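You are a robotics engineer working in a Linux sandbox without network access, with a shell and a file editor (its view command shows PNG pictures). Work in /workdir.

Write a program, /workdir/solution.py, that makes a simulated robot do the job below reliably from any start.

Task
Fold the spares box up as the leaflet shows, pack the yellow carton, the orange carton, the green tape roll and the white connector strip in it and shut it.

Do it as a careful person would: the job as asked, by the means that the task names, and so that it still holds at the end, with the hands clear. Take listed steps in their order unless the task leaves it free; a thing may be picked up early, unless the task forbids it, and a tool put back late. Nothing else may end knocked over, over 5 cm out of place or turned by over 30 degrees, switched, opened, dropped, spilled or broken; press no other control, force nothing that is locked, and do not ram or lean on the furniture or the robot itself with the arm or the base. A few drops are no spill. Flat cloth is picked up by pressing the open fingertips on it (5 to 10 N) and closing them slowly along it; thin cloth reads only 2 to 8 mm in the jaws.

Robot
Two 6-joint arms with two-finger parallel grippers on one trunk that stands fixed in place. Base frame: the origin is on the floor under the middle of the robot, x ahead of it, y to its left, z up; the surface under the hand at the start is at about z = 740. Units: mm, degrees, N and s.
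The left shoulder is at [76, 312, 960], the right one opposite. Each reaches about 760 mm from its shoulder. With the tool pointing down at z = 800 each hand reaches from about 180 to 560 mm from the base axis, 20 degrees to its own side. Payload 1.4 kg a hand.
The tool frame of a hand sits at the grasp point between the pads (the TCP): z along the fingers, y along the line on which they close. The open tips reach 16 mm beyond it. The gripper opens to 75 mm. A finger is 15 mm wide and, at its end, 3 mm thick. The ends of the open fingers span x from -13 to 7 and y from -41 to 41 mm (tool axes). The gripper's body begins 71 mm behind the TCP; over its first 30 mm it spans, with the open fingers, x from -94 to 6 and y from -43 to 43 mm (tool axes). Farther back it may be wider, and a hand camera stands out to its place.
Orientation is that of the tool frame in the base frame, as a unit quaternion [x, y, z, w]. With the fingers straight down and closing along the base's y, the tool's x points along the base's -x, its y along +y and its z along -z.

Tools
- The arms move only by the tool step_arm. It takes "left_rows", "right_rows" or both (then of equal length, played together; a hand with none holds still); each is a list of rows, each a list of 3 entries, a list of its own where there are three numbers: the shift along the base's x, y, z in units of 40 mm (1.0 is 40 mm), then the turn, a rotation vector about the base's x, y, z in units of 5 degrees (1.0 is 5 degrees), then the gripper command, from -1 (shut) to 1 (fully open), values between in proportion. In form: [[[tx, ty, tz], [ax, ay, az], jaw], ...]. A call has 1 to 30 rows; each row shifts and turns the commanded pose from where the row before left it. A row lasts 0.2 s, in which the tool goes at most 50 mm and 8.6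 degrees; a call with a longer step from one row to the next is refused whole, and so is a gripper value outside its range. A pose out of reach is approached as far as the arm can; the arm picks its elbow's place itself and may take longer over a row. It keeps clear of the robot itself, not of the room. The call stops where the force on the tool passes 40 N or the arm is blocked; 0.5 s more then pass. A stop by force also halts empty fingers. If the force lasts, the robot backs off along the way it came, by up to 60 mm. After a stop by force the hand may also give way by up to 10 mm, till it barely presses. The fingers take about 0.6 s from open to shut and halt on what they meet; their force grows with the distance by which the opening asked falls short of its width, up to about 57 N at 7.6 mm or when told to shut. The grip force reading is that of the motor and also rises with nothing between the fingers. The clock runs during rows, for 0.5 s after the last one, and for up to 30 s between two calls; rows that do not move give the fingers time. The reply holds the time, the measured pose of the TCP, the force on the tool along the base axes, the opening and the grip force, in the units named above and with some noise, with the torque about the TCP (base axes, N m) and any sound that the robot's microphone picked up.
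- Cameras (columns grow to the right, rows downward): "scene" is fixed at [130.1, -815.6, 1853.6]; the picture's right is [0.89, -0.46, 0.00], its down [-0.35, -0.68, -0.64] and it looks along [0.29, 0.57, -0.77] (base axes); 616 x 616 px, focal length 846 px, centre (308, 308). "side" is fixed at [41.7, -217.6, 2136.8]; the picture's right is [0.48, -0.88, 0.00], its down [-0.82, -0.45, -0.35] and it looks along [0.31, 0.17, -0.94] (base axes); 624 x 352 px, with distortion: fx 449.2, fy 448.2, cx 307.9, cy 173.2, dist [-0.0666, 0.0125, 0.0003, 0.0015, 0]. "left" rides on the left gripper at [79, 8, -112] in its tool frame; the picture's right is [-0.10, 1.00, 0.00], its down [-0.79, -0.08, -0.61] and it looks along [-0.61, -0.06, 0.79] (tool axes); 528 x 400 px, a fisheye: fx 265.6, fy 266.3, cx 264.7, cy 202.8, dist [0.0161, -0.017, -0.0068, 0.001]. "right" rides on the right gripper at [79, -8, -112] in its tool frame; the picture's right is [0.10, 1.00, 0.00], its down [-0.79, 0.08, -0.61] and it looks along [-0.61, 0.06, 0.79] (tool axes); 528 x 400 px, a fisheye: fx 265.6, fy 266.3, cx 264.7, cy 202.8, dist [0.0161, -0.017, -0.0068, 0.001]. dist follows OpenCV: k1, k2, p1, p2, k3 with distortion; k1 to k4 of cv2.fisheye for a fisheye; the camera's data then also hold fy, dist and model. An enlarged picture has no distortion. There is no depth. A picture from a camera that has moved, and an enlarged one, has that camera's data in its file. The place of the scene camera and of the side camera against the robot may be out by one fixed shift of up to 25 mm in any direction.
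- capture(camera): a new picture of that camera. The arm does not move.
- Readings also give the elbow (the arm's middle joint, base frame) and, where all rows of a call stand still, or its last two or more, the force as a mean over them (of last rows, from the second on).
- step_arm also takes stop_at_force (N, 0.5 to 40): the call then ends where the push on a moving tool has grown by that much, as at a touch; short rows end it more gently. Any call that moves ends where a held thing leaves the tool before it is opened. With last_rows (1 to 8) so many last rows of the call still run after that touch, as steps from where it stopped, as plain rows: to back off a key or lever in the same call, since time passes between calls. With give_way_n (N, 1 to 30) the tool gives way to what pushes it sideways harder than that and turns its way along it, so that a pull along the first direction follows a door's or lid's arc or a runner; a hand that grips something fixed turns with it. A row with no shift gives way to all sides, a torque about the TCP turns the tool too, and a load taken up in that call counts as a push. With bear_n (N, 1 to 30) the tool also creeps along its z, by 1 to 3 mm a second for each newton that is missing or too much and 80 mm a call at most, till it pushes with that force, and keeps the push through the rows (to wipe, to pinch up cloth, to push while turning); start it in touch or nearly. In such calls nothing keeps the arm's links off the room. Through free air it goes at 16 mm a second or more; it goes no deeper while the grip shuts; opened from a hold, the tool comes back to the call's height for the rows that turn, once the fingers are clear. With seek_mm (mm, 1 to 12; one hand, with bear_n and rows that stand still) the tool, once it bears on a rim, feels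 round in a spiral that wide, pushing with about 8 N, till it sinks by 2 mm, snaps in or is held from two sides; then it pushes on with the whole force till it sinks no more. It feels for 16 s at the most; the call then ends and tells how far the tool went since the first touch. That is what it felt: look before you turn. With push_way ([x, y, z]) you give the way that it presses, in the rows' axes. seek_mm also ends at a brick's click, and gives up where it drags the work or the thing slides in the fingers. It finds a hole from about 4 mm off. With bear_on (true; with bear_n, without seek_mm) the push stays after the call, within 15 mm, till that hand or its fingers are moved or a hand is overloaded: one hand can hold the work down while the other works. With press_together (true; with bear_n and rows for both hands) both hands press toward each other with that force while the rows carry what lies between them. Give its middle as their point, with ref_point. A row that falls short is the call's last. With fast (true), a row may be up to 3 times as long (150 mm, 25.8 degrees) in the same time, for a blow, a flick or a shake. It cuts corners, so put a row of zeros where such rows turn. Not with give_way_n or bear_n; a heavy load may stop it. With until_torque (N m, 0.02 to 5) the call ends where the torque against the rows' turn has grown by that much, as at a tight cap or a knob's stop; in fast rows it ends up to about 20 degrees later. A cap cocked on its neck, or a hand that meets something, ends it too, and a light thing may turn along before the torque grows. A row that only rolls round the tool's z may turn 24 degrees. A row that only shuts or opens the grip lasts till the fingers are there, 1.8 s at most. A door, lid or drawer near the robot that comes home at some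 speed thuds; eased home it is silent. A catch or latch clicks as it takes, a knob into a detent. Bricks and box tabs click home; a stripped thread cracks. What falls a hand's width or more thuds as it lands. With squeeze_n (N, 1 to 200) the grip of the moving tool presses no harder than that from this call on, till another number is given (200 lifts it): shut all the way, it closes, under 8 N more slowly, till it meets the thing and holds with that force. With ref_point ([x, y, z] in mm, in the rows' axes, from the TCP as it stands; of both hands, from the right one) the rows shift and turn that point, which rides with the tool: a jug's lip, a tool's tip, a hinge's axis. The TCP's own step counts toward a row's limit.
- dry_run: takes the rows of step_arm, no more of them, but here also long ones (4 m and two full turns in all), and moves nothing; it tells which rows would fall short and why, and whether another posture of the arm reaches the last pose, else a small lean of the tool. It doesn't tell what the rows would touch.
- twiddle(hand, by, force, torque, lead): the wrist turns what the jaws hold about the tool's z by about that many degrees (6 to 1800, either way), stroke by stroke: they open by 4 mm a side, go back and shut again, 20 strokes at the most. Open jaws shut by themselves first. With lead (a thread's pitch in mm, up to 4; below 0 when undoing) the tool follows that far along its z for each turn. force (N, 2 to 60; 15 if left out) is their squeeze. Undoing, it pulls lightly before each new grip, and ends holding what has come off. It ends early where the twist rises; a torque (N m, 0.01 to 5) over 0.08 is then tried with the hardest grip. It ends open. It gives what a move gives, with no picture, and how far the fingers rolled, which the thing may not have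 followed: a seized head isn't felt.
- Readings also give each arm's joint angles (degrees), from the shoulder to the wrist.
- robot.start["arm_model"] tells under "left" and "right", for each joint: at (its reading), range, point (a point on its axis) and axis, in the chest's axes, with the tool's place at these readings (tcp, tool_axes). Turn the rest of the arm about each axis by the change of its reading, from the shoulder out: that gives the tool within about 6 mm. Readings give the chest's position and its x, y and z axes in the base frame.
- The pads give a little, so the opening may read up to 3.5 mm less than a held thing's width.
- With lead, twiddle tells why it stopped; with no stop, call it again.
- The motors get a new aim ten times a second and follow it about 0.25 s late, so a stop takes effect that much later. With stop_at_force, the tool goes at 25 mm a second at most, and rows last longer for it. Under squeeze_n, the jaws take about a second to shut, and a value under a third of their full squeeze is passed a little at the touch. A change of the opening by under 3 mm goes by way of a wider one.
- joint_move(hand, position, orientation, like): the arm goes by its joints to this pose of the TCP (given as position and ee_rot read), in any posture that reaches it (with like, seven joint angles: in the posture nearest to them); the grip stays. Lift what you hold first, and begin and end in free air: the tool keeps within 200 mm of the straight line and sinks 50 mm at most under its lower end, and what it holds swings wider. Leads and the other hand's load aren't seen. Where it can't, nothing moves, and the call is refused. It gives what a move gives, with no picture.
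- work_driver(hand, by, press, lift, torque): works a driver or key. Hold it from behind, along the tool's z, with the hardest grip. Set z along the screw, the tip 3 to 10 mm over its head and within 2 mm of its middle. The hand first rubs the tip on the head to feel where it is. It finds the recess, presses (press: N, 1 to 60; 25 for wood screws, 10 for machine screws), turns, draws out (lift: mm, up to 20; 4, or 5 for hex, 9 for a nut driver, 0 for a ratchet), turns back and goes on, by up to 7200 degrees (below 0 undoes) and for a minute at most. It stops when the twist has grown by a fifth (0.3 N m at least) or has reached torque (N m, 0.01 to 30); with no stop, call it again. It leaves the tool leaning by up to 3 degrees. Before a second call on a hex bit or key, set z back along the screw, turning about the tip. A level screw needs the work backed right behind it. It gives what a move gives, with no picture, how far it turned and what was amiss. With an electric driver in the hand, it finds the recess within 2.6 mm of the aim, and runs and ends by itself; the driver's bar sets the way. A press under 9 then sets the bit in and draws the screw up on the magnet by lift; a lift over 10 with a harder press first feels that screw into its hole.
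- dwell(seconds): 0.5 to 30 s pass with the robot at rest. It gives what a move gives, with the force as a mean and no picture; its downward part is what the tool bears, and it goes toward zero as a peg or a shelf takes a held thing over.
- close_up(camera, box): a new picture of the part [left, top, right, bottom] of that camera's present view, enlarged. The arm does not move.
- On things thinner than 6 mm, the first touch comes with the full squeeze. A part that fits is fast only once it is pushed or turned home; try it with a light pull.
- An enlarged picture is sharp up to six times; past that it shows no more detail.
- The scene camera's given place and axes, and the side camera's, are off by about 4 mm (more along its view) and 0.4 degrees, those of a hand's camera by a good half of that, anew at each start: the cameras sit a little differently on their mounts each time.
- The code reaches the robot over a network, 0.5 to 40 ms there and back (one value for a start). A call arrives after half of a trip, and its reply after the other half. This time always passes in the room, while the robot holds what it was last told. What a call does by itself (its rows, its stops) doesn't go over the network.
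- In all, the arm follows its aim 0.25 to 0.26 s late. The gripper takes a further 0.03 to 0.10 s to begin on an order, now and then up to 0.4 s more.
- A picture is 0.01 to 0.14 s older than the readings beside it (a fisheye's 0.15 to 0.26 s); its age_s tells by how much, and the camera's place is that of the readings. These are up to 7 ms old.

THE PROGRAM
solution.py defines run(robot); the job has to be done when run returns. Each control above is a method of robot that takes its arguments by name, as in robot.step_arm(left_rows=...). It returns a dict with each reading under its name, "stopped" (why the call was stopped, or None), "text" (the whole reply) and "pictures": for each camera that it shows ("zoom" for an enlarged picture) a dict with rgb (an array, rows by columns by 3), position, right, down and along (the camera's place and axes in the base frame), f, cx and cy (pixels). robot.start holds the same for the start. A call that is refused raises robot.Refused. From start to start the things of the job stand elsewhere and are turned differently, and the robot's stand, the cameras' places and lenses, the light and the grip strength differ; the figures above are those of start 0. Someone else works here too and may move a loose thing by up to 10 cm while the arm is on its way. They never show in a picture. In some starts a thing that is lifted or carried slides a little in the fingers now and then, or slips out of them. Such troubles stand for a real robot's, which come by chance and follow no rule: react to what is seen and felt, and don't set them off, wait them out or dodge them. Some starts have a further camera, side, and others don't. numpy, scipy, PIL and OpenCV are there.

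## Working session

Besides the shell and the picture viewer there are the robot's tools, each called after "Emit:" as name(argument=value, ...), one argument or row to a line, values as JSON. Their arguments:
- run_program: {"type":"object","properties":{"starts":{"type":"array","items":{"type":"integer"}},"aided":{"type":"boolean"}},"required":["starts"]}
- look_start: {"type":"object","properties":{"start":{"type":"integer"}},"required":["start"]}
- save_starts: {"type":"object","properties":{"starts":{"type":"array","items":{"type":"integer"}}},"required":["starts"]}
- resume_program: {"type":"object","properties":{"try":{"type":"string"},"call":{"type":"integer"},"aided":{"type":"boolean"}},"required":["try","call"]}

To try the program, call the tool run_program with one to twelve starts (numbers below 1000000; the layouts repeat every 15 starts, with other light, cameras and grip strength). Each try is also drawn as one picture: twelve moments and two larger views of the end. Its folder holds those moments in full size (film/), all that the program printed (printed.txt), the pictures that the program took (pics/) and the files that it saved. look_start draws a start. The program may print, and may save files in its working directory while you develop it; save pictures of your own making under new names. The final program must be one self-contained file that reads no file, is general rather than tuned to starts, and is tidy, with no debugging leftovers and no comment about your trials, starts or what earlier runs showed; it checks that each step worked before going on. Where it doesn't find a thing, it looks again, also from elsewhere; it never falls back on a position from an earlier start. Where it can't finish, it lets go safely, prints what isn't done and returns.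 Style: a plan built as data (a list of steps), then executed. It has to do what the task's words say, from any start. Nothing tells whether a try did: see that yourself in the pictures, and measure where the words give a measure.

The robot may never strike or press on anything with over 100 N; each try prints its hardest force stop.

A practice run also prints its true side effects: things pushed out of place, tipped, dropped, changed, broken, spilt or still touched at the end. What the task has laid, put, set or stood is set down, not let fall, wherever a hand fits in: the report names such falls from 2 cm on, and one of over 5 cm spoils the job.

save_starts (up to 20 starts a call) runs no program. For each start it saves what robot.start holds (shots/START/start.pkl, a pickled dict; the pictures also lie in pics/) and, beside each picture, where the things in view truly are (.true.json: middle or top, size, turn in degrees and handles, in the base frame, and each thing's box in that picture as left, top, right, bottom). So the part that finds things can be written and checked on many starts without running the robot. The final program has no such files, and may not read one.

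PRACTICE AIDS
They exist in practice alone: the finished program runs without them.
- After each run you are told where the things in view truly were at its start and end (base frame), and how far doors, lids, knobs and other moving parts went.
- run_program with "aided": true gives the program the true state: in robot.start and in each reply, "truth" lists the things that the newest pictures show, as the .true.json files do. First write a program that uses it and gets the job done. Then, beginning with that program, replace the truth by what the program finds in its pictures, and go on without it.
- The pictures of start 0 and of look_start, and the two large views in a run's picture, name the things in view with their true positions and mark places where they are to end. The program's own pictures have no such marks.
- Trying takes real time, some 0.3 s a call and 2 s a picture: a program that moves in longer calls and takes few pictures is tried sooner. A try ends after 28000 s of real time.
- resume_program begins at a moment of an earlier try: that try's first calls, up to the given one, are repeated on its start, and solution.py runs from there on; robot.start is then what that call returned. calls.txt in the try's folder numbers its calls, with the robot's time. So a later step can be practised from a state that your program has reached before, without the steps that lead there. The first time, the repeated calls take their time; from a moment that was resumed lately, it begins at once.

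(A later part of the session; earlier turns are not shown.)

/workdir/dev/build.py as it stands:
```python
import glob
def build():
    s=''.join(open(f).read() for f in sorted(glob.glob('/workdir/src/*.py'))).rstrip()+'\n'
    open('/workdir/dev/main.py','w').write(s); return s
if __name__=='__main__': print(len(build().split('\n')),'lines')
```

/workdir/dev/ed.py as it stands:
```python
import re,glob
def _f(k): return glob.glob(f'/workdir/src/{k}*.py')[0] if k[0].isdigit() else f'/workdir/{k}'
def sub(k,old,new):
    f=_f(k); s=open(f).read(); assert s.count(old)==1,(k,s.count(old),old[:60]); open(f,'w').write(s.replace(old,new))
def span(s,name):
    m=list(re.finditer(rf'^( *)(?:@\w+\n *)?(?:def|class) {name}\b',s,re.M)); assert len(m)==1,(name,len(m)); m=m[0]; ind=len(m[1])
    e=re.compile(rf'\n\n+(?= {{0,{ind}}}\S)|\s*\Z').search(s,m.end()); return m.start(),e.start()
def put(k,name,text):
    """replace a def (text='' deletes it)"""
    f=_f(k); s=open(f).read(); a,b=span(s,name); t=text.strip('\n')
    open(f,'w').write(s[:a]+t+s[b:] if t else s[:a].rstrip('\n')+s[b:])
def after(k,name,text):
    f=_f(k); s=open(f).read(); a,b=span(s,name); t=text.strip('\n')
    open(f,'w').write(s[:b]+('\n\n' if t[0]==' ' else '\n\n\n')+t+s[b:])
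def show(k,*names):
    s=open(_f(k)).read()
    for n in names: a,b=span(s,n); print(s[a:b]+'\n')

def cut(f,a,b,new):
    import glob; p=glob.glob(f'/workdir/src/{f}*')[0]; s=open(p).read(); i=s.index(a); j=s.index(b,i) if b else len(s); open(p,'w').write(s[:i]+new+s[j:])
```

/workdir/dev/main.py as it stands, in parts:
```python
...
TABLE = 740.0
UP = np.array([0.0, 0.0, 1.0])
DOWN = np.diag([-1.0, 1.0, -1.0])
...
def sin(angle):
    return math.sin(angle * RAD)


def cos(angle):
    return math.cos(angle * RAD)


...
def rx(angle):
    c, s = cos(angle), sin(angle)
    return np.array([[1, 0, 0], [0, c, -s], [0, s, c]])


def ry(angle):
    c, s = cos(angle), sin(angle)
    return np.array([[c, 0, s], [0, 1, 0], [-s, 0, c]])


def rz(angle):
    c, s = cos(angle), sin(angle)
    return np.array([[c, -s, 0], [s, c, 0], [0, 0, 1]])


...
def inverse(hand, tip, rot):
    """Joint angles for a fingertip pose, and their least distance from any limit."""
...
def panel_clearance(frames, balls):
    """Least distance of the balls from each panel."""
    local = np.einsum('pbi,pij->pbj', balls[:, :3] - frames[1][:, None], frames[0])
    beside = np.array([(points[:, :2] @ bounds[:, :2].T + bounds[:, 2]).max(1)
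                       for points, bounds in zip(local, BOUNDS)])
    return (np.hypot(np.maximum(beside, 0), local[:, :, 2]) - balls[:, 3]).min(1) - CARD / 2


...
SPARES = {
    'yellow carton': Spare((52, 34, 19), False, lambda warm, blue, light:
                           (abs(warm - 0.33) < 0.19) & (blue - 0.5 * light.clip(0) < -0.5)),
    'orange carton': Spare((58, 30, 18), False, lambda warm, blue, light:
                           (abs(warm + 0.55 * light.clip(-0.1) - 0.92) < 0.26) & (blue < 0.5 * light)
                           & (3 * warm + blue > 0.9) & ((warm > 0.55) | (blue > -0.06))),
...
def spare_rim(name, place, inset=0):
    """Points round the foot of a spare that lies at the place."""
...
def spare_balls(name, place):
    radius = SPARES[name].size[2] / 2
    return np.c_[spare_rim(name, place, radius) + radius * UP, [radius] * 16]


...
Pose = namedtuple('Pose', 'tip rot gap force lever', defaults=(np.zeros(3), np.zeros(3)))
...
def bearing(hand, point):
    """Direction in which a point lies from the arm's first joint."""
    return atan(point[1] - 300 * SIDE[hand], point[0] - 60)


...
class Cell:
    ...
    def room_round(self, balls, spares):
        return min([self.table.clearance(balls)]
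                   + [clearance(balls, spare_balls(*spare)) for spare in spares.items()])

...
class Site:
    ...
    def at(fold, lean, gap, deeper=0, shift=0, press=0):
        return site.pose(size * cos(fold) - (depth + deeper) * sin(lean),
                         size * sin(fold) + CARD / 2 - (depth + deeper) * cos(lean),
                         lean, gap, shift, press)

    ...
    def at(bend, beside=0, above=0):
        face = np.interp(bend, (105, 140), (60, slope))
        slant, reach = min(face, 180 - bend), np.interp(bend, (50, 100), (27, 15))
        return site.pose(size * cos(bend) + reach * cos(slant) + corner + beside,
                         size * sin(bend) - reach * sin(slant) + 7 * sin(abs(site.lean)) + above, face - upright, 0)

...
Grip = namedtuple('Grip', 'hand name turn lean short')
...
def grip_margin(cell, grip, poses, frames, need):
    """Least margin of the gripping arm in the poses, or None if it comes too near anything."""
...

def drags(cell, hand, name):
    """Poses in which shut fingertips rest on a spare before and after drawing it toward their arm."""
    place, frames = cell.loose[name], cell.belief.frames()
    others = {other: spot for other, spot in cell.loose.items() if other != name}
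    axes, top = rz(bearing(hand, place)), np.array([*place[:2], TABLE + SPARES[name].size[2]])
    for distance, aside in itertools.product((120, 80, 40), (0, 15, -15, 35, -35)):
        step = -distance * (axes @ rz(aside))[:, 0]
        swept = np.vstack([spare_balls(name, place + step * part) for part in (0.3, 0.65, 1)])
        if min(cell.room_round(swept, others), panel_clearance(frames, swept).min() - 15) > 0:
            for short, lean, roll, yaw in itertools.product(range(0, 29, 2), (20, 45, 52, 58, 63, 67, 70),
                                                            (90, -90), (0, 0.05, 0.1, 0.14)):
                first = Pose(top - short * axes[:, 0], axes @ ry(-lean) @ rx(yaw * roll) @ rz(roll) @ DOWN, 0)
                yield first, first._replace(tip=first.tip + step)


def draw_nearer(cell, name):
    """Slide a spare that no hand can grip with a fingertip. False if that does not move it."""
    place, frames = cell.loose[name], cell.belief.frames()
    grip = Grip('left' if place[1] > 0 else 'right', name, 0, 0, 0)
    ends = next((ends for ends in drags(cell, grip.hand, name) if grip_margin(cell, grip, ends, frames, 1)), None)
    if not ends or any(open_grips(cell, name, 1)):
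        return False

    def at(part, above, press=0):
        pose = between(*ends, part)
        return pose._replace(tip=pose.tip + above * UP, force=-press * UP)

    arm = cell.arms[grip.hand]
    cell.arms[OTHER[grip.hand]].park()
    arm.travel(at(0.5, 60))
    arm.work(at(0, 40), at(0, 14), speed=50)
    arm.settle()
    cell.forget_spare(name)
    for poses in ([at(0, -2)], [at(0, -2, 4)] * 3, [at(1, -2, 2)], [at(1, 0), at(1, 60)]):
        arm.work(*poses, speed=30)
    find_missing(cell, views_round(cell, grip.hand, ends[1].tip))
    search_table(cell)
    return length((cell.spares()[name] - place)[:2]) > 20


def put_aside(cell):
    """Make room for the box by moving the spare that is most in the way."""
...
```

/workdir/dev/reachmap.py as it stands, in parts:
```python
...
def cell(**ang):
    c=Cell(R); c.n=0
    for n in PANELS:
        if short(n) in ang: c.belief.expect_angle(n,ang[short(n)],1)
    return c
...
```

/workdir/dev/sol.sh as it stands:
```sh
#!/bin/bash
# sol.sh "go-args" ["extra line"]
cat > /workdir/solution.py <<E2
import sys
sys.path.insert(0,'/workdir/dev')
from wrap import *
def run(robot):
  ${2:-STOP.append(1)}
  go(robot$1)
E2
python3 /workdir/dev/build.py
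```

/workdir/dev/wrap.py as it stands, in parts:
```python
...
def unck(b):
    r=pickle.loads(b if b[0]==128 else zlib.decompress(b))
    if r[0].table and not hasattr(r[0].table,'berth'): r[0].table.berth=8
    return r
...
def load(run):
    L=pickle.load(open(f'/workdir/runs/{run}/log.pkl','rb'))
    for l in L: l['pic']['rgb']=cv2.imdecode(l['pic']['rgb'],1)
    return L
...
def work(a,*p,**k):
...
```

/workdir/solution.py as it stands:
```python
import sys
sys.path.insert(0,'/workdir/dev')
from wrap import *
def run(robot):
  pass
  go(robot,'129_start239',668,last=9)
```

```bash
cd /workdir/runs; ls 133_start239; head -c 6000 133_start239/printed.txt; echo ------; head -c 3000 131_start239/printed.txt; cat /workdir/dev/wrap.py
```

```text
calls.txt
ck.pkl
film
film.png
log.pkl
pics
printed.txt
solution.py
v0681_l.jpg
v0687_r.jpg
v0699_l.jpg
v0705_r.jpg
v0717_l.jpg
v0723_r.jpg
v0735_l.jpg
v0741_r.jpg
v0754_l.jpg
   !! 677 row 4 (left): force 40 N  
      lag l 0,-4,11,-2,-1,-1 mm -24,10,-27 q 17,90,42,-21,98,91 g0/0
   NOFIT 681 [0. 0.]
[drag orang] 681 False 796,58,163 / 804,60,-17 z749 t0

FAILED at 681 no hand can take the orange carton
687 seen 435,-265,8 /435,-261,9 t0 lf=59/? [203.5 246.3]
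   NOFIT 699 [0. 0.]
[drag orang] 699 False 796,59,163 / 804,60,-17 z749 t0

FAILED at 699 no hand can take the orange carton
705 seen 435,-265,8 /435,-261,9 t0 lf=59/? [197.  252.6]
   NOFIT 717 [0. 0.]
[drag orang] 717 False 789,61,163 / 798,61,-17 z749 t0

FAILED at 717 no hand can take the orange carton
723 seen 435,-264,8 /435,-261,9 t0 lf=59/? [193.  250.2]
   NOFIT 735 [0. 0.]
[drag orang] 735 False 784,62,163 / 790,63,-17 z749 t0

FAILED at 735 no hand can take the orange carton
741 seen 435,-265,8 /435,-261,9 t0 lf=59/? [201.5 249.7]
   NOFIT 754 [0. 0.]
[drag orang] 754 False 774,63,162 / 782,65,-18 z749 t0

FAILED at 754 no hand can take the orange carton
UNDONE 9 no hand can take the orange carton
------
670 goal r,z 767,798 lag 1,3,6 q 18,86,37,-13,104,91 F -16,1,6
805,60,-17 z749 t0
673 goal r,z 767,772 lag 0,2,3 q 18,92,31,-12,104,91 F -16,0,6
676 goal r,z 767,756 lag 1,0,4 q 18,98,23,-10,103,91 F -11,0,5
677 goal r,z 767,756 lag -1,-1,-2 q 18,97,24,-11,102,91 F -4,1,7
805,59,-17 z749 t0
680 goal r,z 647,756 lag -6,-2,-18 q 18,68,93,-49,102,92 F 7,0,-3
767,68,-18 z749 t0
683 goal r,z 647,758 lag -6,-2,-15 q 18,68,93,-49,102,92 F 6,0,-7
684 goal r,z 647,818 lag -2,-2,-6 q 18,57,98,-44,102,92 F 7,0,-6
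   NOFIT 686 [0. 0.]
[drag orang] 686 True 760,67,162 / 767,68,-18 z749 t0
import sys,pickle,os,time,zlib
sys.path.insert(0,'/workdir/dev')
import main
from main import *
np.set_printoptions(precision=1,suppress=True,linewidth=200)
LASTV=[0]; LOG=[]; CK={}; TR={}; FRESH={}
short=lambda n:''.join(w[0] for w in n.split())
def note(r):
    if 'truth' in r:
        FRESH.clear(); FRESH.update({t['name'].replace('spares box ',''):t for t in r['truth']}); TR.update(FRESH)
_call=Cell.call
def call(s,name,**k):
    F0=getattr(s,'F',None); r=_call(s,name,**k); s.n=getattr(s,'n',0)+1; note(r); s.last=r if name!='capture' and name!='close_up' else None; s.last and s.last.pop('pictures',0); s.F={h:np.array(r[h+'_force']) for h in SIDE} if 'left_force' in r else F0
    if name in('capture','close_up'): s.lastpic=r['pictures'].get(k['camera'])
    else:
        x=[l for l in r['text'].split('\n') if not l.startswith(('left_','right_','chest','time')) and 'joints allow' not in l and 'stops so far' not in l and 'stopped in' not in l]
        if x or r['stopped']: print('   !!',s.n,(r['stopped'] or '').replace('stopped in ','').replace(' hand)',')').split(';')[0].split('(the read')[0].replace('the force on the tool passed its limit at','force')[:70],x or '',*((F0[s.holder],s.F[s.holder]) if s.holder and r['stopped'] else ()))
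    return r
Cell.call=call
def draw(rgb,B,v,S=1):
    im=cv2.resize(rgb[...,::-1],None,fx=S,fy=S,interpolation=cv2.INTER_CUBIC); B.aim(v); o=B.outline(v)
    if len(o.panel):
        f=v.edge_strength(o,1).max(1)>.09
        for p,k in zip(o.pixels,f): cv2.circle(im,tuple(int(x) for x in ((p+.5)*S-.5)*16),20,(255,255,0) if k else (0,0,255),-1,cv2.LINE_AA,4)
    return im
_pic=Cell.picture
def picture(s,h):
    v=LASTV[0]=_pic(s,h); v.n=s.n; v.pic=s.lastpic; del s.lastpic
    if not MOCK: LOG.append(dict(n=s.n,pic=dict(v.pic,rgb=cv2.imencode('.png',v.pic['rgb'])[1]),hand=h,motors=v.motors,way=v.way,gap=s.arms[h].gap,belief=pickle.dumps(s.belief),truth=dict(FRESH)))
    return v
Cell.picture=picture
_upd=Belief.update; MOCK=[]
def update(s,v,loose=(),share=.5):
    if MOCK: return True
    ok=_upd(s,v,loose,share); LOG and LOG[-1].update(loose=loose)
    if hasattr(v,'n'):
        cv2.imwrite(f'v{v.n:04d}_{v.hand[0]}.jpg',draw(v.pic['rgb'],s,v)); s.sup=s.support(v).sum(1)
        if not ok: print('   NOFIT',v.n,s.sup)
    return ok
Belief.update=update
_shows=Belief.shows; _agr=Belief.agreement
Belief.shows=lambda s,*a:bool(MOCK) or _shows(s,*a)
Belief.agreement=lambda s,v:0 if MOCK else _agr(s,v)
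def ckpt(c,tag=''):
    r=c.robot; c.robot=None; CK[c.n]=zlib.compress(pickle.dumps((c,TR)),1); c.robot=r; tag is None or (print('CK',c.n,tag) if not MOCK else print('|'+tag[5:]+'|',end=' '))
def unck(b):
    r=pickle.loads(b if b[0]==128 else zlib.decompress(b))
    if r[0].table and not hasattr(r[0].table,'berth'): r[0].table.berth=8
    return r
def begin(robot,run=None,n=None):
    if run:
        import glob; old=pickle.load(open((glob.glob(f'/workdir/runs/{run}/ck.pkl')+glob.glob(f'/workdir/runs/{run}*/ck.pkl'))[0],'rb')); CK.update({k:v for k,v in old.items() if k<=n}); c,t=unck(old[n]); TR.update(t); c.robot=robot; c.belief.heeded=np.ones(15,bool); c.earlier=getattr(c,'earlier',None); c.clicked=getattr(c,'clicked',c.step>6); c.letdowns=getattr(c,'letdowns',Counter()); c.overviews=getattr(c,'overviews',Counter()); c.handled=getattr(c,'handled',set(c.packed)); [setattr(a,'goal',a.goal._replace(lever=np.zeros(3))) for a in c.arms.values()]
    else: c=Cell(robot); c.n=0
    robot.cell=c; note(robot.start); return c
def end(): pickle.dump(CK,open('ck.pkl','wb')); pickle.dump(LOG,open('log.pkl','wb'))
def state(c,t='',names=None):
    B=c.belief; b=FRESH.get('spares box')
    print(c.n,t,'%d,%d,%d'%tuple(B.place.round()),'/%d,%d,%d t%d'%(*b['centre'][:2],b['yaw'],b['tilt']) if b else '',' '.join('%s=%d/%s'%(short(n),round(B.angle(n)),'%d'%round(FRESH[n]['now']) if n in FRESH else '?') for n in (names or PANELS) if names or abs(B.angle(n))>3 or abs(FRESH.get(n,{}).get('now',0))>3),getattr(B,'sup',''))
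def shot(c,tag,P=None,rad=170,cam='scene'):
    if MOCK: return
    import mot
    if cam in SIDE:
        v=_pic(c,cam); del c.lastpic; c.belief.aim(v); q=v.project(P); k=rad*266/length(P-v.eye)
        try: r=c.call('close_up',camera=cam,box=[int(x) for x in np.clip([q[0]-k,q[1]-k,q[0]+k,q[1]+k],0,[528,400]*2)]); cv2.imwrite(f'v{c.n:04d}_s{tag}.jpg',r['pictures']['zoom']['rgb'][...,::-1])
        except c.robot.Refused: print('no view',q)
        return
    p=c.fixed[cam]; P=np.r_[c.belief.place[:2],770] if P is None else P
    r=c.call('close_up',camera=cam,box=[int(x) for x in mot.zbox(p,P,rad)]); cv2.imwrite(f'v{c.n:04d}_s{tag}.jpg',r['pictures']['zoom']['rgb'][...,::-1])
def mkview(l): return View(l['pic'],l['hand'],l['motors'],l['way'],l.get('gap',0))
def load(run):
    L=pickle.load(open(f'/workdir/runs/{run}/log.pkl','rb'))
    for l in L: l['pic']['rgb']=cv2.imdecode(l['pic']['rgb'],1)
    return L
VERB=[0]
_follow=Cell.follow
def follow(s,h,legs,place):
    out=[]
    def spy():
      for leg in legs:
        yield leg
        a=s.arms[OTHER[h] if leg.helping else h]; d=(a.pose().tip-a.goal.tip)@rz(place[2]); gf=s.last[a.hand+'_gripper_force'] if s.last else 0
        if VERB[0]>1 and not MOCK:
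            seen={}
            for cam in VERB[1:] or ['scene']: shot(s,cam[:2],np.r_[place[:2],790]+rz(place[2])[:,1]*AT[0],VERB[0],cam); seen.update(FRESH)
            FRESH.update(seen)
        if leg.pause!=SETTLE and (VERB[0] or leg.pause): out.append('g%.0f%s%s'%(a.gap,'/%.0fN'%gf if VERB[0] else '','(%d,%d,%d)'%tuple(d.round())+('F%d,%d,%d'%tuple((a.goal.force@rz(place[2])).round()) if 'most' in leg.options else '') if VERB[0] else '')+''.join(' %s%.0f'%(short(n),FRESH[n]['now']) for n in getattr(s,'watch',[]) if n in FRESH)+(' T%d'%FRESH['spares box']['tilt'] if FRESH.get('spares box',{}).get('tilt',0)>2 else ''))
    try: _follow(s,h,spy(),place)
    finally: MOCK or print(s.n,' ',h[0],' | '.join(out),end='\n' if VERB[0] else ' ')
Cell.follow=follow; AT=[0]
_co=Cell._carry_out
NCO=[99999]
def co(s,ch,goal=None):
    NCO[0]-=1
    if NCO[0]<0: raise StopIteration
    s.watch=list(ch.way.folds); s.watch=LID[:3] if 'lid' in s.watch else FRONT+SIDES if len(s.watch)==2 and 'wall top' in ch.way.moves else FRONT[:3] if set(FRONT[:3])&set(s.watch) else s.watch
    print('[%s %s m%.0f%s]'%(ch.hand[0],short(next(iter(ch.way.folds))) if goal is None else 'slide %d,%d,%d'%tuple(goal),ch.way.merit,' held' if ch.hold else ''),end=' '); r=_co(s,ch,goal); MOCK or ckpt(s,None); return r
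Cell._carry_out=co
_insp=Cell.inspect
def inspect(s,h):
    _insp(s,h)
    if not MOCK: state(s,'seen',getattr(s,'watch',0) or ['lid']); v=LASTV[0]; cv2.imwrite(f'v{v.n:04d}_{h[0]}.jpg',draw(v.pic['rgb'],s.belief,v))
Cell.inspect=inspect
_look=Cell.look
Cell.look=lambda s,*a,**k:bool(MOCK) or _look(s,*a,**k)
def fmt(p): return ','.join('%d'%x for x in np.round(p))
def tp(n): return fmt([*TR[n]['centre'][:2],TR[n]['yaw']])+' z%d t%d'%(TR[n]['centre'][2],TR[n].get('tilt',0)) if n in FRESH else '?'
_pu=main.pick_up
def pu(c,g):
    print('[%s pick %s t%d l%d s%d]'%(g.hand[0],g.name[:5],*g[2:]),end=' '); r=_pu(c,g); MOCK or print(c.n,r,'gap',c.arms[g.hand].gap,fmt(c.loose.get(g.name,[0]*3)),'/',tp(g.name),end=' '); return r
main.pick_up=pu
_sd=main.set_down
def sd(c,g,goal,box):
    print('->','box' if box else 'table',fmt(goal),end=' '); r=_sd(c,g,goal,box)
    if MOCK: SIM[g.name]=(np.array(goal,float),box)
    else: print(c.n,fmt(c.belief.place*box+rz(c.belief.place[2]*box)@goal),'/',tp(g.name),'' if r else 'LOST')
    return r
main.set_down=sd; SIM={}
_carry=main.carry
def carry_(c,*a):
    _carry(c,*a); MOCK or ckpt(c,None)
main.carry=carry_
_dn=main.draw_nearer
def dn(c,n):
    k=c.n; r=_dn(c,n)
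    if c.n>k: print('[drag %s]'%n[:5],c.n,r,fmt(c.loose.get(n,[0]*3)),'/',tp(n)); MOCK or ckpt(c,None)
    return r
main.draw_nearer=dn
_rec=main.recover
def rec(c):
    print('\nFAILED at',c.n,sys.exc_info()[1])
    if STOP or MOCK: raise StopIteration
    _rec(c)
main.recover=rec; STOP=[]
def quiet(robot,*a,**k):
    import contextlib,traceback
    with open('trace.txt','w') as f, contextlib.redirect_stdout(f):
        try: go(robot,*a,**{'verb':{i:[1] for i in range(20)},**k})
        except Exception: print('UNDONE crash',traceback.format_exc()[-600:].replace('\n','|'))
    T=open('trace.txt').read(); print(re.findall(r'CK \d+ step \d+',T)[-1:],*re.findall(r'(?:FAILED|UNDONE).*',T),sep='\n')
def go(robot,run=None,n=None,last=99,verb={},first=None):
    c=begin(robot,run,n); t=time.time()
    if not run: c.fixed={k:{a:b for a,b in v.items()} for k,v in robot.start['pictures'].items() if k in('scene','side')}; c.step=0
    if first is not None: c.step=first
    try:
        for k in range(c.step,min(last+1,len(PLAN))):
            VERB[:]=verb.get(k,[0]); r=attempt(c,PLAN[k]); c.step=k+1
            if r: print('UNDONE',k,r); break
            if k==0 and not MOCK: state(c,'survey',['lid']); print({n[0]:fmt(p) for n,p in c.loose.items()})
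            ckpt(c,'step %d'%k+(' %.0fs'%(time.time()-t) if MOCK else '')); t=time.time()
    except StopIteration: pass
    finally: end()
    return c
def sync(c,sp=1.5):
    if MOCK: return
    for n in list(PANELS)[1:]:
        if n in FRESH: c.belief._reset(6+NUMBER[n],FRESH[n]['now'],sp)
def cheat():
    def look(s,h,loose=(),astray=0):
        v=s.picture(h); sync(s); LOG and LOG[-1].update(all=dict(TR)); s.belief.update(v); LOG and LOG[-1].update(loose=loose); return True
    Cell.look=look
def why(c,hand,way,place):
    fr=panel_frames(place,c.belief.angles); out=[]; now={}
    for leg in way.legs:
        h=OTHER[hand] if leg.helping else hand
        for p in ([leg.poses[0]] if h not in now else [])+[leg.poses[-1]]:
            p=placed(p,place); q,m=inverse(h,p.tip,p.rot); b=now[h]=arm_balls(h,q,p.gap); body=b[b[:,3]>6]; o=np.array([n not in way.touches for n in PANELS])
            pc=np.where(o,panel_clearance(fr,b[b[:,2]>758]),99); lim=np.minimum(q-JOINT_LOW,JOINT_HIGH-q)
            d={('q%d'%(lim.argmin()+1) if lim.min()==m else 'far'):m,'shelf':shelf_clearance(b),'obst':c.room_round(b,c.loose),'edge':c.table.margin(b[b[:,2]<749])-3,'table':(body[:,2]-body[:,3]).min()-740,short(list(PANELS)[pc.argmin()]):pc.min()}
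            if len(now)>1: d['arms']=clearance(*now.values())
            k=min(d,key=d.get); out.append('%s:%s%d'%(h[0],k+'=',d[k]))
    return ' '.join(out)

EACH={}
_work=Arm.work
def work(a,*p,**k):
    try: _work(a,*p,**k)
    finally:
        c=a.cell
        if EACH and not MOCK and getattr(c,'watch',0):
            place=c.belief.place; gf=c.last[a.hand+'_gripper_force'] if c.last else 0; d=(a.pose().tip-a.goal.tip)@rz(place[2]); EACH['k']=EACH.get('k',0)+1
            if EACH['k']>0 and EACH['k']%EACH.get('every',1)==0:
                shot(c,'e',np.r_[place[:2],790]+rz(place[2])[:,1]*AT[0],110,EACH['cam'])
                g=(a.goal.tip+a.goal.rot@a.goal.lever-np.r_[place[:2],740])@rz(place[2])
                print(c.n,'@%s'%fmt(g[1:]),'g%.0f/%.0f'%(a.gap,gf),'d'+fmt(d),'F'+fmt(a.goal.force@rz(place[2])),' '.join('%s%.0f'%(short(n),FRESH[n]['now']) for n in c.watch if n in FRESH))
Arm.work=work

_rs=Arm.restart
def rs(a,gap):
    if hasattr(a,'aim') and not MOCK and a.cell.holder!=a.hand and abs(a.aim-a.motors).max()>2.5: print('      lag',a.hand[0],fmt(a.aim-a.motors),'mm',fmt(forward(a.hand,a.aim).tip-forward(a.hand,a.motors).tip),'q',fmt(a.motors),'g%.0f/%.0f'%(a.gap,gap))
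    _rs(a,gap)
Arm.restart=rs

_sr=main.set_right
def sr(c,g,goal):
    print('RIGHT',g.name[:5],fmt(goal),'was',fmt(c.packed[g.name]),end=' '); _sr(c,g,goal); print('now',fmt(c.packed.get(g.name,[0]*3)))
main.set_right=sr
```

```bash
cd /workdir/dev && python3 - <<'EOF'
from ed import *
sub('75',"[at(0, -2, 4)] * 3, [at(1, -2, 2)], [at(1, 0), at(1, 60)]","[at(0, -2, 3.5)] * 3, [at(1, -2, 3.5)], [at(1, 0), at(1, 60)]")
sub('75',"[:2]) > 20\n\n\ndef put_aside","[:2]) > 3\n\n\ndef put_aside")
EOF
./sol.sh ",'129_start239',668,last=9" "pass"
```

```text
2234 lines
```

Emit:
resume_program(
  try="129_start239",
  call=668,
  aided=true,
)

```text
start 239: the program ran to its end; ended at 2038 s after 123 calls; force stops 1, the hardest at 40 N; side effects: none; picture: runs/134_start239/film.png
truly, at the start (base frame, mm): spares box middle [443.0, -263.0, 741.0], turned -14.0 degrees; yellow carton middle [357.0, 113.0, 749.0], turned 131.0 degrees; spares box inside top [443.0, -261.0, 743.0], turned -14.0 degrees; orange carton middle [723.0, 91.0, 749.0], turned -16.0 degrees; green tape roll middle [465.0, 114.0, 749.0], turned 155.0 degrees; white connector strip middle [542.0, 188.0, 748.0], turned -163.0 degrees; spares box left side middle [335.0, -236.0, 741.0], turned to 0.0 degrees (shut 90.0, open 0.0); spares box left back ear middle [361.0, -134.0, 741.0], turned to 0.0 degrees (shut 90.0, open 0.0); spares box back wall middle [468.0, -160.0, 741.0], turned to -0.0 degrees (shut 90.0, open 0.0); spares box left front ear middle [309.0, -341.0, 741.0], turned to -0.0 degrees (shut 90.0, open 0.0); rusty burr middle [355.0, 425.0, 755.0], turned -90.0 degrees; spares box left lid wing middle [396.0, -36.0, 741.0], turned to 0.0 degrees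 (shut 90.0, open 0.0); brass thumb nut middle [355.0, 515.0, 747.0], turned -90.0 degrees; spares box front wall middle [417.0, -366.0, 741.0], turned to -0.0 degrees (shut 90.0, open 0.0); spares box lid middle [492.0, -63.0, 741.0], turned to 0.0 degrees (shut 90.0, open 0.0); spares box wall top middle [410.0, -392.0, 741.0], turned to -0.0 degrees (shut 90.0, open 0.0)
truly, at the end (base frame, mm): spares box middle [435.0, -261.0, 741.0], turned 9.0 degrees; yellow carton middle [403.0, -298.0, 752.0], turned -171.0 degrees; spares box inside top [435.0, -259.0, 743.0], turned 9.0 degrees; orange carton middle [799.0, 61.0, 749.0], turned -17.0 degrees; green tape roll middle [475.0, -279.0, 752.0], turned 52.0 degrees; white connector strip middle [378.0, -233.0, 751.0], turned -82.0 degrees; spares box left side middle [349.0, -274.0, 766.0], turned to 89.6 degrees (shut 90.0, open 0.0); spares box wall top middle [447.0, -338.0, 789.0], turned to 93.3 degrees (shut 90.0, open 0.0); rusty burr middle [355.0, 425.0, 755.0], turned -90.0 degrees; new burr middle [400.0, 355.0, 755.0], turned -90.0 degrees; spares box inner wall middle [446.0, -335.0, 765.0], turned to 85.9 degrees (shut 90.0, open 0.0); spares box front wall middle [447.0, -342.0, 766.0], turned to 89.4 degrees (shut 90.0, open 0.0); spares box left back ear middle [364.0, -193.0, 766.0], turned to 91.0 degrees (shut 90.0, open 0.0); brass thumb nut middle [355.0, 515.0, 747.0], turned -90.0 degrees; spares box back wall middle [419.0, -156.0, 741.0], turned to 0.0 degrees (shut 90.0, open 0.0); spares box right side middle [521.0, -248.0, 766.0], turned to 89.6 degrees (shut 90.0, open 0.0)
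truly, parts that move: spares box left side turns from 90 (shut) to 0 (open) degrees: 0 at the start, 0 to 89.6 on the way, 89.6 at the end; spares box left back ear turns from 90 (shut) to 0 (open) degrees: 0 at the start, 0 to 91 on the way, 91 at the end; spares box back wall turns from 90 (shut) to 0 (open) degrees: -0 at the start, -0 to -0 on the way, 0 at the end; spares box left front ear turns from 90 (shut) to 0 (open) degrees: -0 at the start, -0 to 89.6 on the way, 89.6 at the end; spares box left lid wing turns from 90 (shut) to 0 (open) degrees: 0 at the start, 0 to 92.8 on the way, 92.8 at the end; spares box front wall turns from 90 (shut) to 0 (open) degrees: -0 at the start, -0 to 89.4 on the way, 89.4 at the end; spares box lid turns from 90 (shut) to 0 (open) degrees: 0 at the start, 0 to 0 on the way, -0 at the end; spares box wall top turns from 90 (shut) to 0 (open) degrees: -0 at the start, -0 to 93.3 on the way, 93.3 at the end
   NOFIT 680 [0. 0.]
[drag orang] 680 True 795,59,163 / 805,59,-16 z749 t0
   !! 687 row 4 (left): force 40 N  
      lag l 1,-6,14,-2,1,-1 mm -29,4,-31 q 15,91,39,-20,93,91 g0/0
   NOFIT 692 [0. 0.]
[drag orang] 692 True 798,58,163 / 805,59,-16 z749 t0
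   NOFIT 703 [0. 0.]
[drag orang] 703 False 796,58,163 / 805,59,-16 z749 t0

FAILED at 703 no hand can take the orange carton
709 seen 434,-265,8 /435,-261,9 t0 lf=59/? [204.5 248.7]
   NOFIT 721 [0. 0.]
[drag orang] 721 False 793,59,164 / 805,59,-16 z749 t0

FAILED at 721 no hand can take the orange carton
727 seen 435,-265,8 /435,-261,9 t0 lf=59/? [196.5 253.1]
   NOFIT 739 [0. 0.]
[drag orang] 739 False 794,59,164 / 805,59,-17 z749 t0

FAILED at 739 no hand can take the orange carton
745 seen 436,-265,8 /435,-261,9 t0 lf=59/? [194.5 248.5]
   NOFIT 757 [0. 0.]
[drag orang] 757 False 795,58,164 / 803,60,-17 z749 t0

FAILED at 757 no hand can take the orange carton
763 seen 435,-265,8 /435,-261,9 t0 lf=59/? [202. 246.]
   !! 771 row 5 (left): the arm was blocked (hand on something outside) 
      lag l 0,-1,7,6,1,-2 mm -25,18,-69 q 17,102,18,-11,99,90 g0/0
   NOFIT 776 [0. 0.]
[drag orang] 776 True 792,59,163 / 801,60,-17 z749 t0
   NOFIT 787 [0. 0.]
[drag orang] 787 False 792,59,163 / 799,61,-17 z749 t0

FAILED at 787 no hand can take the orange carton
UNDONE 9 no hand can take the orange carton
```

```bash
cd /workdir/dev && ./sol.sh ",'131_start239',686,last=9" "pass"
```

```text
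2234 lines
```

Emit:
resume_program(
  try="131_start239",
  call=686,
  aided=true,
)

```text
start 239: the program ran to its end; ended at 2031 s after 113 calls; force stops 2, the hardest at 40 N; side effects: none; picture: runs/135_start239/film.png
truly, at the start (base frame, mm): spares box middle [443.0, -263.0, 741.0], turned -14.0 degrees; yellow carton middle [357.0, 113.0, 749.0], turned 131.0 degrees; spares box inside top [443.0, -261.0, 743.0], turned -14.0 degrees; orange carton middle [723.0, 91.0, 749.0], turned -16.0 degrees; green tape roll middle [465.0, 114.0, 749.0], turned 155.0 degrees; white connector strip middle [542.0, 188.0, 748.0], turned -163.0 degrees; spares box left side middle [335.0, -236.0, 741.0], turned to 0.0 degrees (shut 90.0, open 0.0); spares box left back ear middle [361.0, -134.0, 741.0], turned to 0.0 degrees (shut 90.0, open 0.0); spares box back wall middle [468.0, -160.0, 741.0], turned to -0.0 degrees (shut 90.0, open 0.0); spares box left front ear middle [309.0, -341.0, 741.0], turned to -0.0 degrees (shut 90.0, open 0.0); rusty burr middle [355.0, 425.0, 755.0], turned -90.0 degrees; spares box left lid wing middle [396.0, -36.0, 741.0], turned to 0.0 degrees (shut 90.0, open 0.0); brass thumb nut middle [355.0, 515.0, 747.0], turned -90.0 degrees; spares box front wall middle [417.0, -366.0, 741.0], turned to -0.0 degrees (shut 90.0, open 0.0); spares box lid middle [492.0, -63.0, 741.0], turned to 0.0 degrees (shut 90.0, open 0.0); spares box wall top middle [410.0, -392.0, 741.0], turned to -0.0 degrees (shut 90.0, open 0.0)
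truly, at the end (base frame, mm): spares box middle [435.0, -261.0, 741.0], turned 9.0 degrees; yellow carton middle [403.0, -298.0, 752.0], turned -171.0 degrees; spares box inside top [435.0, -259.0, 743.0], turned 9.0 degrees; orange carton middle [759.0, 70.0, 749.0], turned -18.0 degrees; green tape roll middle [475.0, -279.0, 752.0], turned 52.0 degrees; white connector strip middle [378.0, -233.0, 751.0], turned -82.0 degrees; spares box left side middle [349.0, -274.0, 766.0], turned to 89.6 degrees (shut 90.0, open 0.0); spares box wall top middle [447.0, -338.0, 789.0], turned to 93.3 degrees (shut 90.0, open 0.0); rusty burr middle [355.0, 425.0, 755.0], turned -90.0 degrees; new burr middle [400.0, 355.0, 755.0], turned -90.0 degrees; spares box inner wall middle [446.0, -335.0, 765.0], turned to 85.9 degrees (shut 90.0, open 0.0); spares box front wall middle [447.0, -342.0, 766.0], turned to 89.4 degrees (shut 90.0, open 0.0); spares box left back ear middle [364.0, -193.0, 766.0], turned to 91.0 degrees (shut 90.0, open 0.0); brass thumb nut middle [355.0, 515.0, 747.0], turned -90.0 degrees; spares box back wall middle [419.0, -156.0, 741.0], turned to 0.0 degrees (shut 90.0, open 0.0); spares box right side middle [521.0, -248.0, 766.0], turned to 89.6 degrees (shut 90.0, open 0.0)
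truly, parts that move: spares box left side turns from 90 (shut) to 0 (open) degrees: 0 at the start, 0 to 89.6 on the way, 89.6 at the end; spares box left back ear turns from 90 (shut) to 0 (open) degrees: 0 at the start, 0 to 91 on the way, 91 at the end; spares box back wall turns from 90 (shut) to 0 (open) degrees: -0 at the start, -0 to -0 on the way, 0 at the end; spares box left front ear turns from 90 (shut) to 0 (open) degrees: -0 at the start, -0 to 89.6 on the way, 89.6 at the end; spares box left lid wing turns from 90 (shut) to 0 (open) degrees: 0 at the start, 0 to 92.8 on the way, 92.8 at the end; spares box front wall turns from 90 (shut) to 0 (open) degrees: -0 at the start, -0 to 89.4 on the way, 89.4 at the end; spares box lid turns from 90 (shut) to 0 (open) degrees: 0 at the start, 0 to 0 on the way, -0 at the end; spares box wall top turns from 90 (shut) to 0 (open) degrees: -0 at the start, -0 to 93.3 on the way, 93.3 at the end
   !! 694 row 6 (left): force 40 N  
      lag l 1,-5,9,0,-1,0 mm -26,-1,-6 q 17,78,52,0,98,91 g0/0
   NOFIT 699 [0. 0.]
[drag orang] 699 True 768,65,162 / 767,68,-18 z749 t0
   NOFIT 710 [0. 0.]
[drag orang] 710 True 756,68,162 / 762,70,-18 z749 t0
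   NOFIT 721 [0. 0.]
[drag orang] 721 False 755,69,161 / 761,70,-18 z749 t0

FAILED at 721 no hand can take the orange carton
728 seen 435,-265,8 /435,-261,9 t0 lf=59/? [201. 248.]
   !! 737 row 6 (left): force 40 N  
      lag l -1,-5,8,1,-1,-2 mm -24,14,-9 q 14,78,52,-1,87,88 g0/0
   NOFIT 742 [0. 0.]
[drag orang] 742 False 752,69,161 / 760,70,-18 z749 t0

FAILED at 742 no hand can take the orange carton
748 seen 435,-265,8 /435,-261,9 t0 lf=59/? [196.5 251.5]
   NOFIT 759 [0. 0.]
[drag orang] 759 False 753,68,161 / 760,70,-18 z749 t0

FAILED at 759 no hand can take the orange carton
765 seen 436,-265,8 /435,-261,9 t0 lf=59/? [193.2 251.9]
   NOFIT 777 [0. 0.]
[drag orang] 777 False 753,68,162 / 759,71,-18 z749 t0

FAILED at 777 no hand can take the orange carton
783 seen 435,-265,8 /435,-261,9 t0 lf=59/? [197.5 243.5]
   NOFIT 795 [0. 0.]
[drag orang] 795 False 752,69,161 / 759,70,-18 z749 t0

FAILED at 795 no hand can take the orange carton
UNDONE 9 no hand can take the orange carton
```

```bash
cd /workdir/dev && python3 - <<'EOF'
from ed import *
put('75','drags','''
def drags(cell, hand, name):
    """Poses in which shut fingers hook over a spare before and after drawing it toward their arm."""
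    place, frames = cell.loose[name], cell.belief.frames()
    others = {other: spot for other, spot in cell.loose.items() if other != name}
    axes, top = rz(bearing(hand, place)), np.array([*place[:2], TABLE + SPARES[name].size[2]])
    far = ((spare_rim(name, place) - top) @ axes[:, 0]).max()
    for distance, aside in itertools.product((100, 70, 40), (0, 15, -15, 35, -35)):
        step = -distance * (axes @ rz(aside))[:, 0]
        swept = np.vstack([spare_balls(name, place + step * part) for part in (0.3, 0.65, 1)])
        if min(cell.room_round(swept, others), panel_clearance(frames, swept).min() - 15) > 0:
            for beyond, lean, roll, yaw in itertools.product(range(20, 0, -2), (20, 45, 52, 58, 63, 67, 70),
                                                             (90, -90), (0, 0.05, 0.1, 0.14)):
                tip = top + axes @ (far + beyond, 0, -min(beyond * cos(lean) / sin(lean), 10))
                first = Pose(tip, axes @ ry(-lean) @ rx(yaw * roll) @ rz(roll) @ DOWN, 0)
                yield first, first._replace(tip=tip + step)
''')
sub('75',"[at(0, -2, 3.5)] * 3, [at(1, -2, 3.5)], [at(1, 0), at(1, 60)]","[at(0, -2, 2)] * 3, [at(1, -2, 2)], [at(1, 0), at(1, 60)]")
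sub('75',"arm.work(at(0, 40), at(0, 14), speed=50)","arm.work(at(0, 45), at(0, 20), speed=50)")
EOF
grep -n "def spare_rim" -A12 ../src/*.py | head -30
./sol.sh ",'135_start239',795,last=9" "pass"
export OMP_NUM_THREADS=1 OPENBLAS_NUM_THREADS=1
python3 - <<'EOF'
from wrap import *
c,tr=unck(pickle.load(open('/workdir/runs/135_start239/ck.pkl','rb'))[795])
name='orange carton'; fr=c.belief.frames(); g=Grip('left',name,0,0,0)
t=time.time()
e=next((e for e in drags(c,'left',name) if grip_margin(c,g,e,fr,1)),None)
print(c.loose,c.table.berth,time.time()-t); print(e and (e[0].tip,math.hypot(e[0].tip[0]-60,e[0].tip[1]-300),e[1].tip))
for dz in (0,20,45): print(inverse('left',e[0].tip+dz*UP,e[0].rot))
EOF
```

```text
../src/45_table.py:23:def spare_rim(name, place, inset=0):
../src/45_table.py-24-    """Points round the foot of a spare that lies at the place."""
../src/45_table.py-25-    spare, angles = SPARES[name], np.arange(16) * np.pi / 8
../src/45_table.py-26-    rim = np.c_[np.cos(angles), np.sin(angles), 0 * angles]
../src/45_table.py-27-    if not spare.round:
../src/45_table.py-28-        rim /= abs(rim).max(1)[:, None]
../src/45_table.py-29-    return at_place(rim * (np.divide(spare.size, 2) - inset), place) + TABLE * UP
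../src/45_table.py-30-
../src/45_table.py-31-
../src/45_table.py-32-def spare_balls(name, place):
../src/45_table.py-33-    radius = SPARES[name].size[2] / 2
../src/45_table.py-34-    return np.c_[spare_rim(name, place, radius) + radius * UP, [radius] * 16]
../src/45_table.py-35-
2236 lines
{'orange carton': array([751.6,  68.6, 161.4])} -2 0.014761924743652344
(array([786.8,  56.8, 755.1]), 766.3561993418966, array([691.9,  88.6, 755.1]))
(array([ 18.2,  97.5,  25. , -12.5, 102.3,  89.9]), 1.2358857255200064)
(array([ 18.2,  91.8,  32.1, -14. , 102.3,  89.9]), 3.297595063746428)
(array([ 18.2,  86.6,  37.1, -13.7, 102.3,  89.9]), 5.341499290117952)
```

Emit:
resume_program(
  try="135_start239",
  call=795,
  aided=true,
)

```text
start 239: the program ran to its end; ended at 2135 s after 66 calls; force stops 2, the hardest at 40 N; side effects: none; picture: runs/136_start239/film.png
truly, at the start (base frame, mm): spares box middle [443.0, -263.0, 741.0], turned -14.0 degrees; yellow carton middle [357.0, 113.0, 749.0], turned 131.0 degrees; spares box inside top [443.0, -261.0, 743.0], turned -14.0 degrees; orange carton middle [723.0, 91.0, 749.0], turned -16.0 degrees; green tape roll middle [465.0, 114.0, 749.0], turned 155.0 degrees; white connector strip middle [542.0, 188.0, 748.0], turned -163.0 degrees; spares box left side middle [335.0, -236.0, 741.0], turned to 0.0 degrees (shut 90.0, open 0.0); spares box left back ear middle [361.0, -134.0, 741.0], turned to 0.0 degrees (shut 90.0, open 0.0); spares box back wall middle [468.0, -160.0, 741.0], turned to -0.0 degrees (shut 90.0, open 0.0); spares box left front ear middle [309.0, -341.0, 741.0], turned to -0.0 degrees (shut 90.0, open 0.0); rusty burr middle [355.0, 425.0, 755.0], turned -90.0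 degrees; spares box left lid wing middle [396.0, -36.0, 741.0], turned to 0.0 degrees (shut 90.0, open 0.0); brass thumb nut middle [355.0, 515.0, 747.0], turned -90.0 degrees; spares box front wall middle [417.0, -366.0, 741.0], turned to -0.0 degrees (shut 90.0, open 0.0); spares box lid middle [492.0, -63.0, 741.0], turned to 0.0 degrees (shut 90.0, open 0.0); spares box wall top middle [410.0, -392.0, 741.0], turned to -0.0 degrees (shut 90.0, open 0.0)
truly, at the end (base frame, mm): spares box middle [435.0, -261.0, 741.0], turned 9.0 degrees; yellow carton middle [403.0, -298.0, 752.0], turned -171.0 degrees; spares box inside top [435.0, -259.0, 743.0], turned 9.0 degrees; orange carton middle [450.0, -204.0, 752.0], turned 9.0 degrees; green tape roll middle [475.0, -279.0, 752.0], turned 52.0 degrees; white connector strip middle [378.0, -233.0, 751.0], turned -82.0 degrees; spares box right side middle [521.0, -248.0, 766.0], turned to 89.6 degrees (shut 90.0, open 0.0); spares box wall top middle [447.0, -338.0, 789.0], turned to 93.3 degrees (shut 90.0, open 0.0); spares box inner wall middle [446.0, -335.0, 765.0], turned to 85.9 degrees (shut 90.0, open 0.0); spares box right back ear middle [482.0, -174.0, 766.0], turned to 90.0 degrees (shut 90.0, open 0.0); spares box front wall middle [447.0, -342.0, 766.0], turned to 89.4 degrees (shut 90.0, open 0.0); spares box left front ear middle [390.0, -347.0, 766.0], turned to 89.6 degrees (shut 90.0, open 0.0); spares box left side middle [349.0, -274.0, 766.0], turned to 89.6 degrees (shut 90.0, open 0.0); spares box left back ear middle [364.0, -193.0, 766.0], turned to 91.0 degrees (shut 90.0, open 0.0); spares box back wall middle [419.0, -156.0, 742.0], turned to 0.0 degrees (shut 90.0, open 0.0); spares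 box right lid wing middle [484.0, -42.0, 760.0], turned to 91.9 degrees (shut 90.0, open 0.0)
truly, parts that move: spares box left side turns from 90 (shut) to 0 (open) degrees: 0 at the start, 0 to 89.6 on the way, 89.6 at the end; spares box left back ear turns from 90 (shut) to 0 (open) degrees: 0 at the start, 0 to 91 on the way, 91 at the end; spares box back wall turns from 90 (shut) to 0 (open) degrees: -0 at the start, -0 to -0 on the way, 0 at the end; spares box left front ear turns from 90 (shut) to 0 (open) degrees: -0 at the start, -0 to 89.6 on the way, 89.6 at the end; spares box left lid wing turns from 90 (shut) to 0 (open) degrees: 0 at the start, 0 to 92.8 on the way, 92.8 at the end; spares box front wall turns from 90 (shut) to 0 (open) degrees: -0 at the start, -0 to 89.4 on the way, 89.4 at the end; spares box lid turns from 90 (shut) to 0 (open) degrees: 0 at the start, 0 to 0 on the way, -0 at the end; spares box wall top turns from 90 (shut) to 0 (open) degrees: -0 at the start, -0 to 93.3 on the way, 93.3 at the end
   NOFIT 807 [0. 0.]
[drag orang] 807 True 737,73,162 / 745,73,-18 z749 t0
   NOFIT 818 [0. 0.]
   NOFIT 820 [0. 0.]
[drag orang] 820 True 645,90,174 / 645,96,-6 z749 t0
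[l pick orang t180 l41 s0] 829 True gap 28.8 0,0,0 / 627,94,-7 z798 t1 -> table 350,105,60 836 350,105,60 / 338,95,-120 z749 t0 
[r pick orang t90 l0 s0] 849 True gap 56.9 0,0,0 / 312,101,-120 z801 t1 -> box 29,53,180 859 456,-207,188 / 450,-204,9 z752 t0 
CK 861 step 9
```

```bash
cd /workdir/runs; grep -h "!!" 118_*/trace.txt 119_*/trace.txt 125_*/trace.txt 128_*/trace.txt | sed -E 's/.*!! [0-9]+ (row [0-9]+ )?//; s/\[.*//' | sort | uniq -c | sort -rn | head; grep -n -A1 "blocked" 128_*/trace.txt | cut -c1-220 | head -60
```

```text
    100  
     51 (right): the held thing left the tool 
     40 (right): the arm was blocked (hand on something outside) 
     24 (right): force 40 N  
     13 (right): the held thing left the tool  
     13 (left): the held thing left the tool 
     11 (left): force 40 N  
      8 (right): the arm was blocked 
      4 (left): the held thing left the tool  
      3 (right): force 40 N   
128_start230/trace.txt:23:[r rs m248]    !! 115 row 8 (right): the arm was blocked (hand on something outside) 
128_start230/trace.txt-24-      lag r 1,6,3,14,2,-4 mm -95,-6,-104 q 3,46,131,-52,100,99 g34/31
--
128_start230/trace.txt:27:   !! 119 row 2 (right): the arm was blocked 
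128_start230/trace.txt-28-      lag r 1,2,2,14,2,-3 mm -67,-5,-76 q 3,47,130,-52,100,98 g31/31
128_start230/trace.txt:29:   !! 122 row 2 (right): the arm was blocked (hand on something outside) 
128_start230/trace.txt-30-      lag r 0,3,2,13,-1,-1 mm -65,-4,-74 q 3,46,130,-51,100,99 g31/31
128_start230/trace.txt:31:   !! 125 row 2 (right): the arm was blocked (hand on something outside) 
128_start230/trace.txt-32-      lag r 0,3,2,13,-1,-1 mm -65,4,-74 q 3,46,130,-51,100,99 g31/31
128_start230/trace.txt:33:   !! 128 row 2 (right): the arm was blocked 
128_start230/trace.txt-34-      lag r 0,3,3,13,0,-1 mm -77,-4,-81 q 3,46,130,-51,99,99 g31/31
--
128_start232/trace.txt:14:[r rs m163]    !! 38 row 8 (right): the arm was blocked (hand on something outside) 
128_start232/trace.txt-15-      lag r 1,6,3,15,2,-4 mm -97,0,-102 q -1,46,131,-51,108,99 g36/36
128_start232/trace.txt:16:   !! 41 row 2 (right): the arm was blocked (hand on something outside) 
128_start232/trace.txt-17-      lag r 0,3,2,14,1,-3 mm -76,0,-80 q -1,45,129,-46,108,100 g37/36
128_start232/trace.txt:18:   !! 43 row 2 (right): the arm was blocked (hand on something outside) 
128_start232/trace.txt-19-      lag r 0,4,2,10,-1,-3 mm -65,3,-77 q -1,46,130,-50,107,99 g37/36
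--
128_start232/trace.txt:22:[r rs m234]    !! 65 row 8 (right): the arm was blocked (hand on something outside) 
128_start232/trace.txt-23-      lag r 0,5,4,14,0,-4 mm -102,1,-102 q 0,46,131,-51,110,100 g32/32
128_start232/trace.txt:24:   !! 67 row 2 (right): the arm was blocked (hand on something outside) 
128_start232/trace.txt-25-      lag r 0,1,3,11,-1,-1 mm -61,2,-61 q 0,46,131,-50,109,101 g31/32
128_start232/trace.txt:26:   !! 70 row 3 (right): the arm was blocked (hand on something outside) 
128_start232/trace.txt-27-      lag r 0,3,1,14,-2,-3 mm -67,9,-74 q 0,46,131,-50,110,99 g32/32
128_start232/trace.txt:28:   !! 73 row 2 (right): the arm was blocked (hand on something outside) 
128_start232/trace.txt-29-      lag r 0,3,1,13,-2,-2 mm -65,2,-72 q 0,46,131,-50,110,101 g31/32
128_start232/trace.txt:30:   !! 76 row 2 (right): the arm was blocked (hand on something outside) 
128_start232/trace.txt-31-      lag r 0,3,2,13,-2,-3 mm -67,9,-74 q 0,46,131,-50,110,99 g31/32
128_start232/trace.txt:32:   !! 79 row 2 (right): the arm was blocked (hand on something outside) 
128_start232/trace.txt-33-      lag r 0,3,2,13,-1,-1 mm -66,3,-72 q 0,46,131,-49,109,100 g32/32
--
128_start233/trace.txt:14:[r rs m168]    !! 38 row 8 (right): the arm was blocked (hand on something outside) 
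128_start233/trace.txt-15-      lag r 1,6,3,14,3,-4 mm -95,8,-95 q -7,46,133,-51,96,91 g36/36
```

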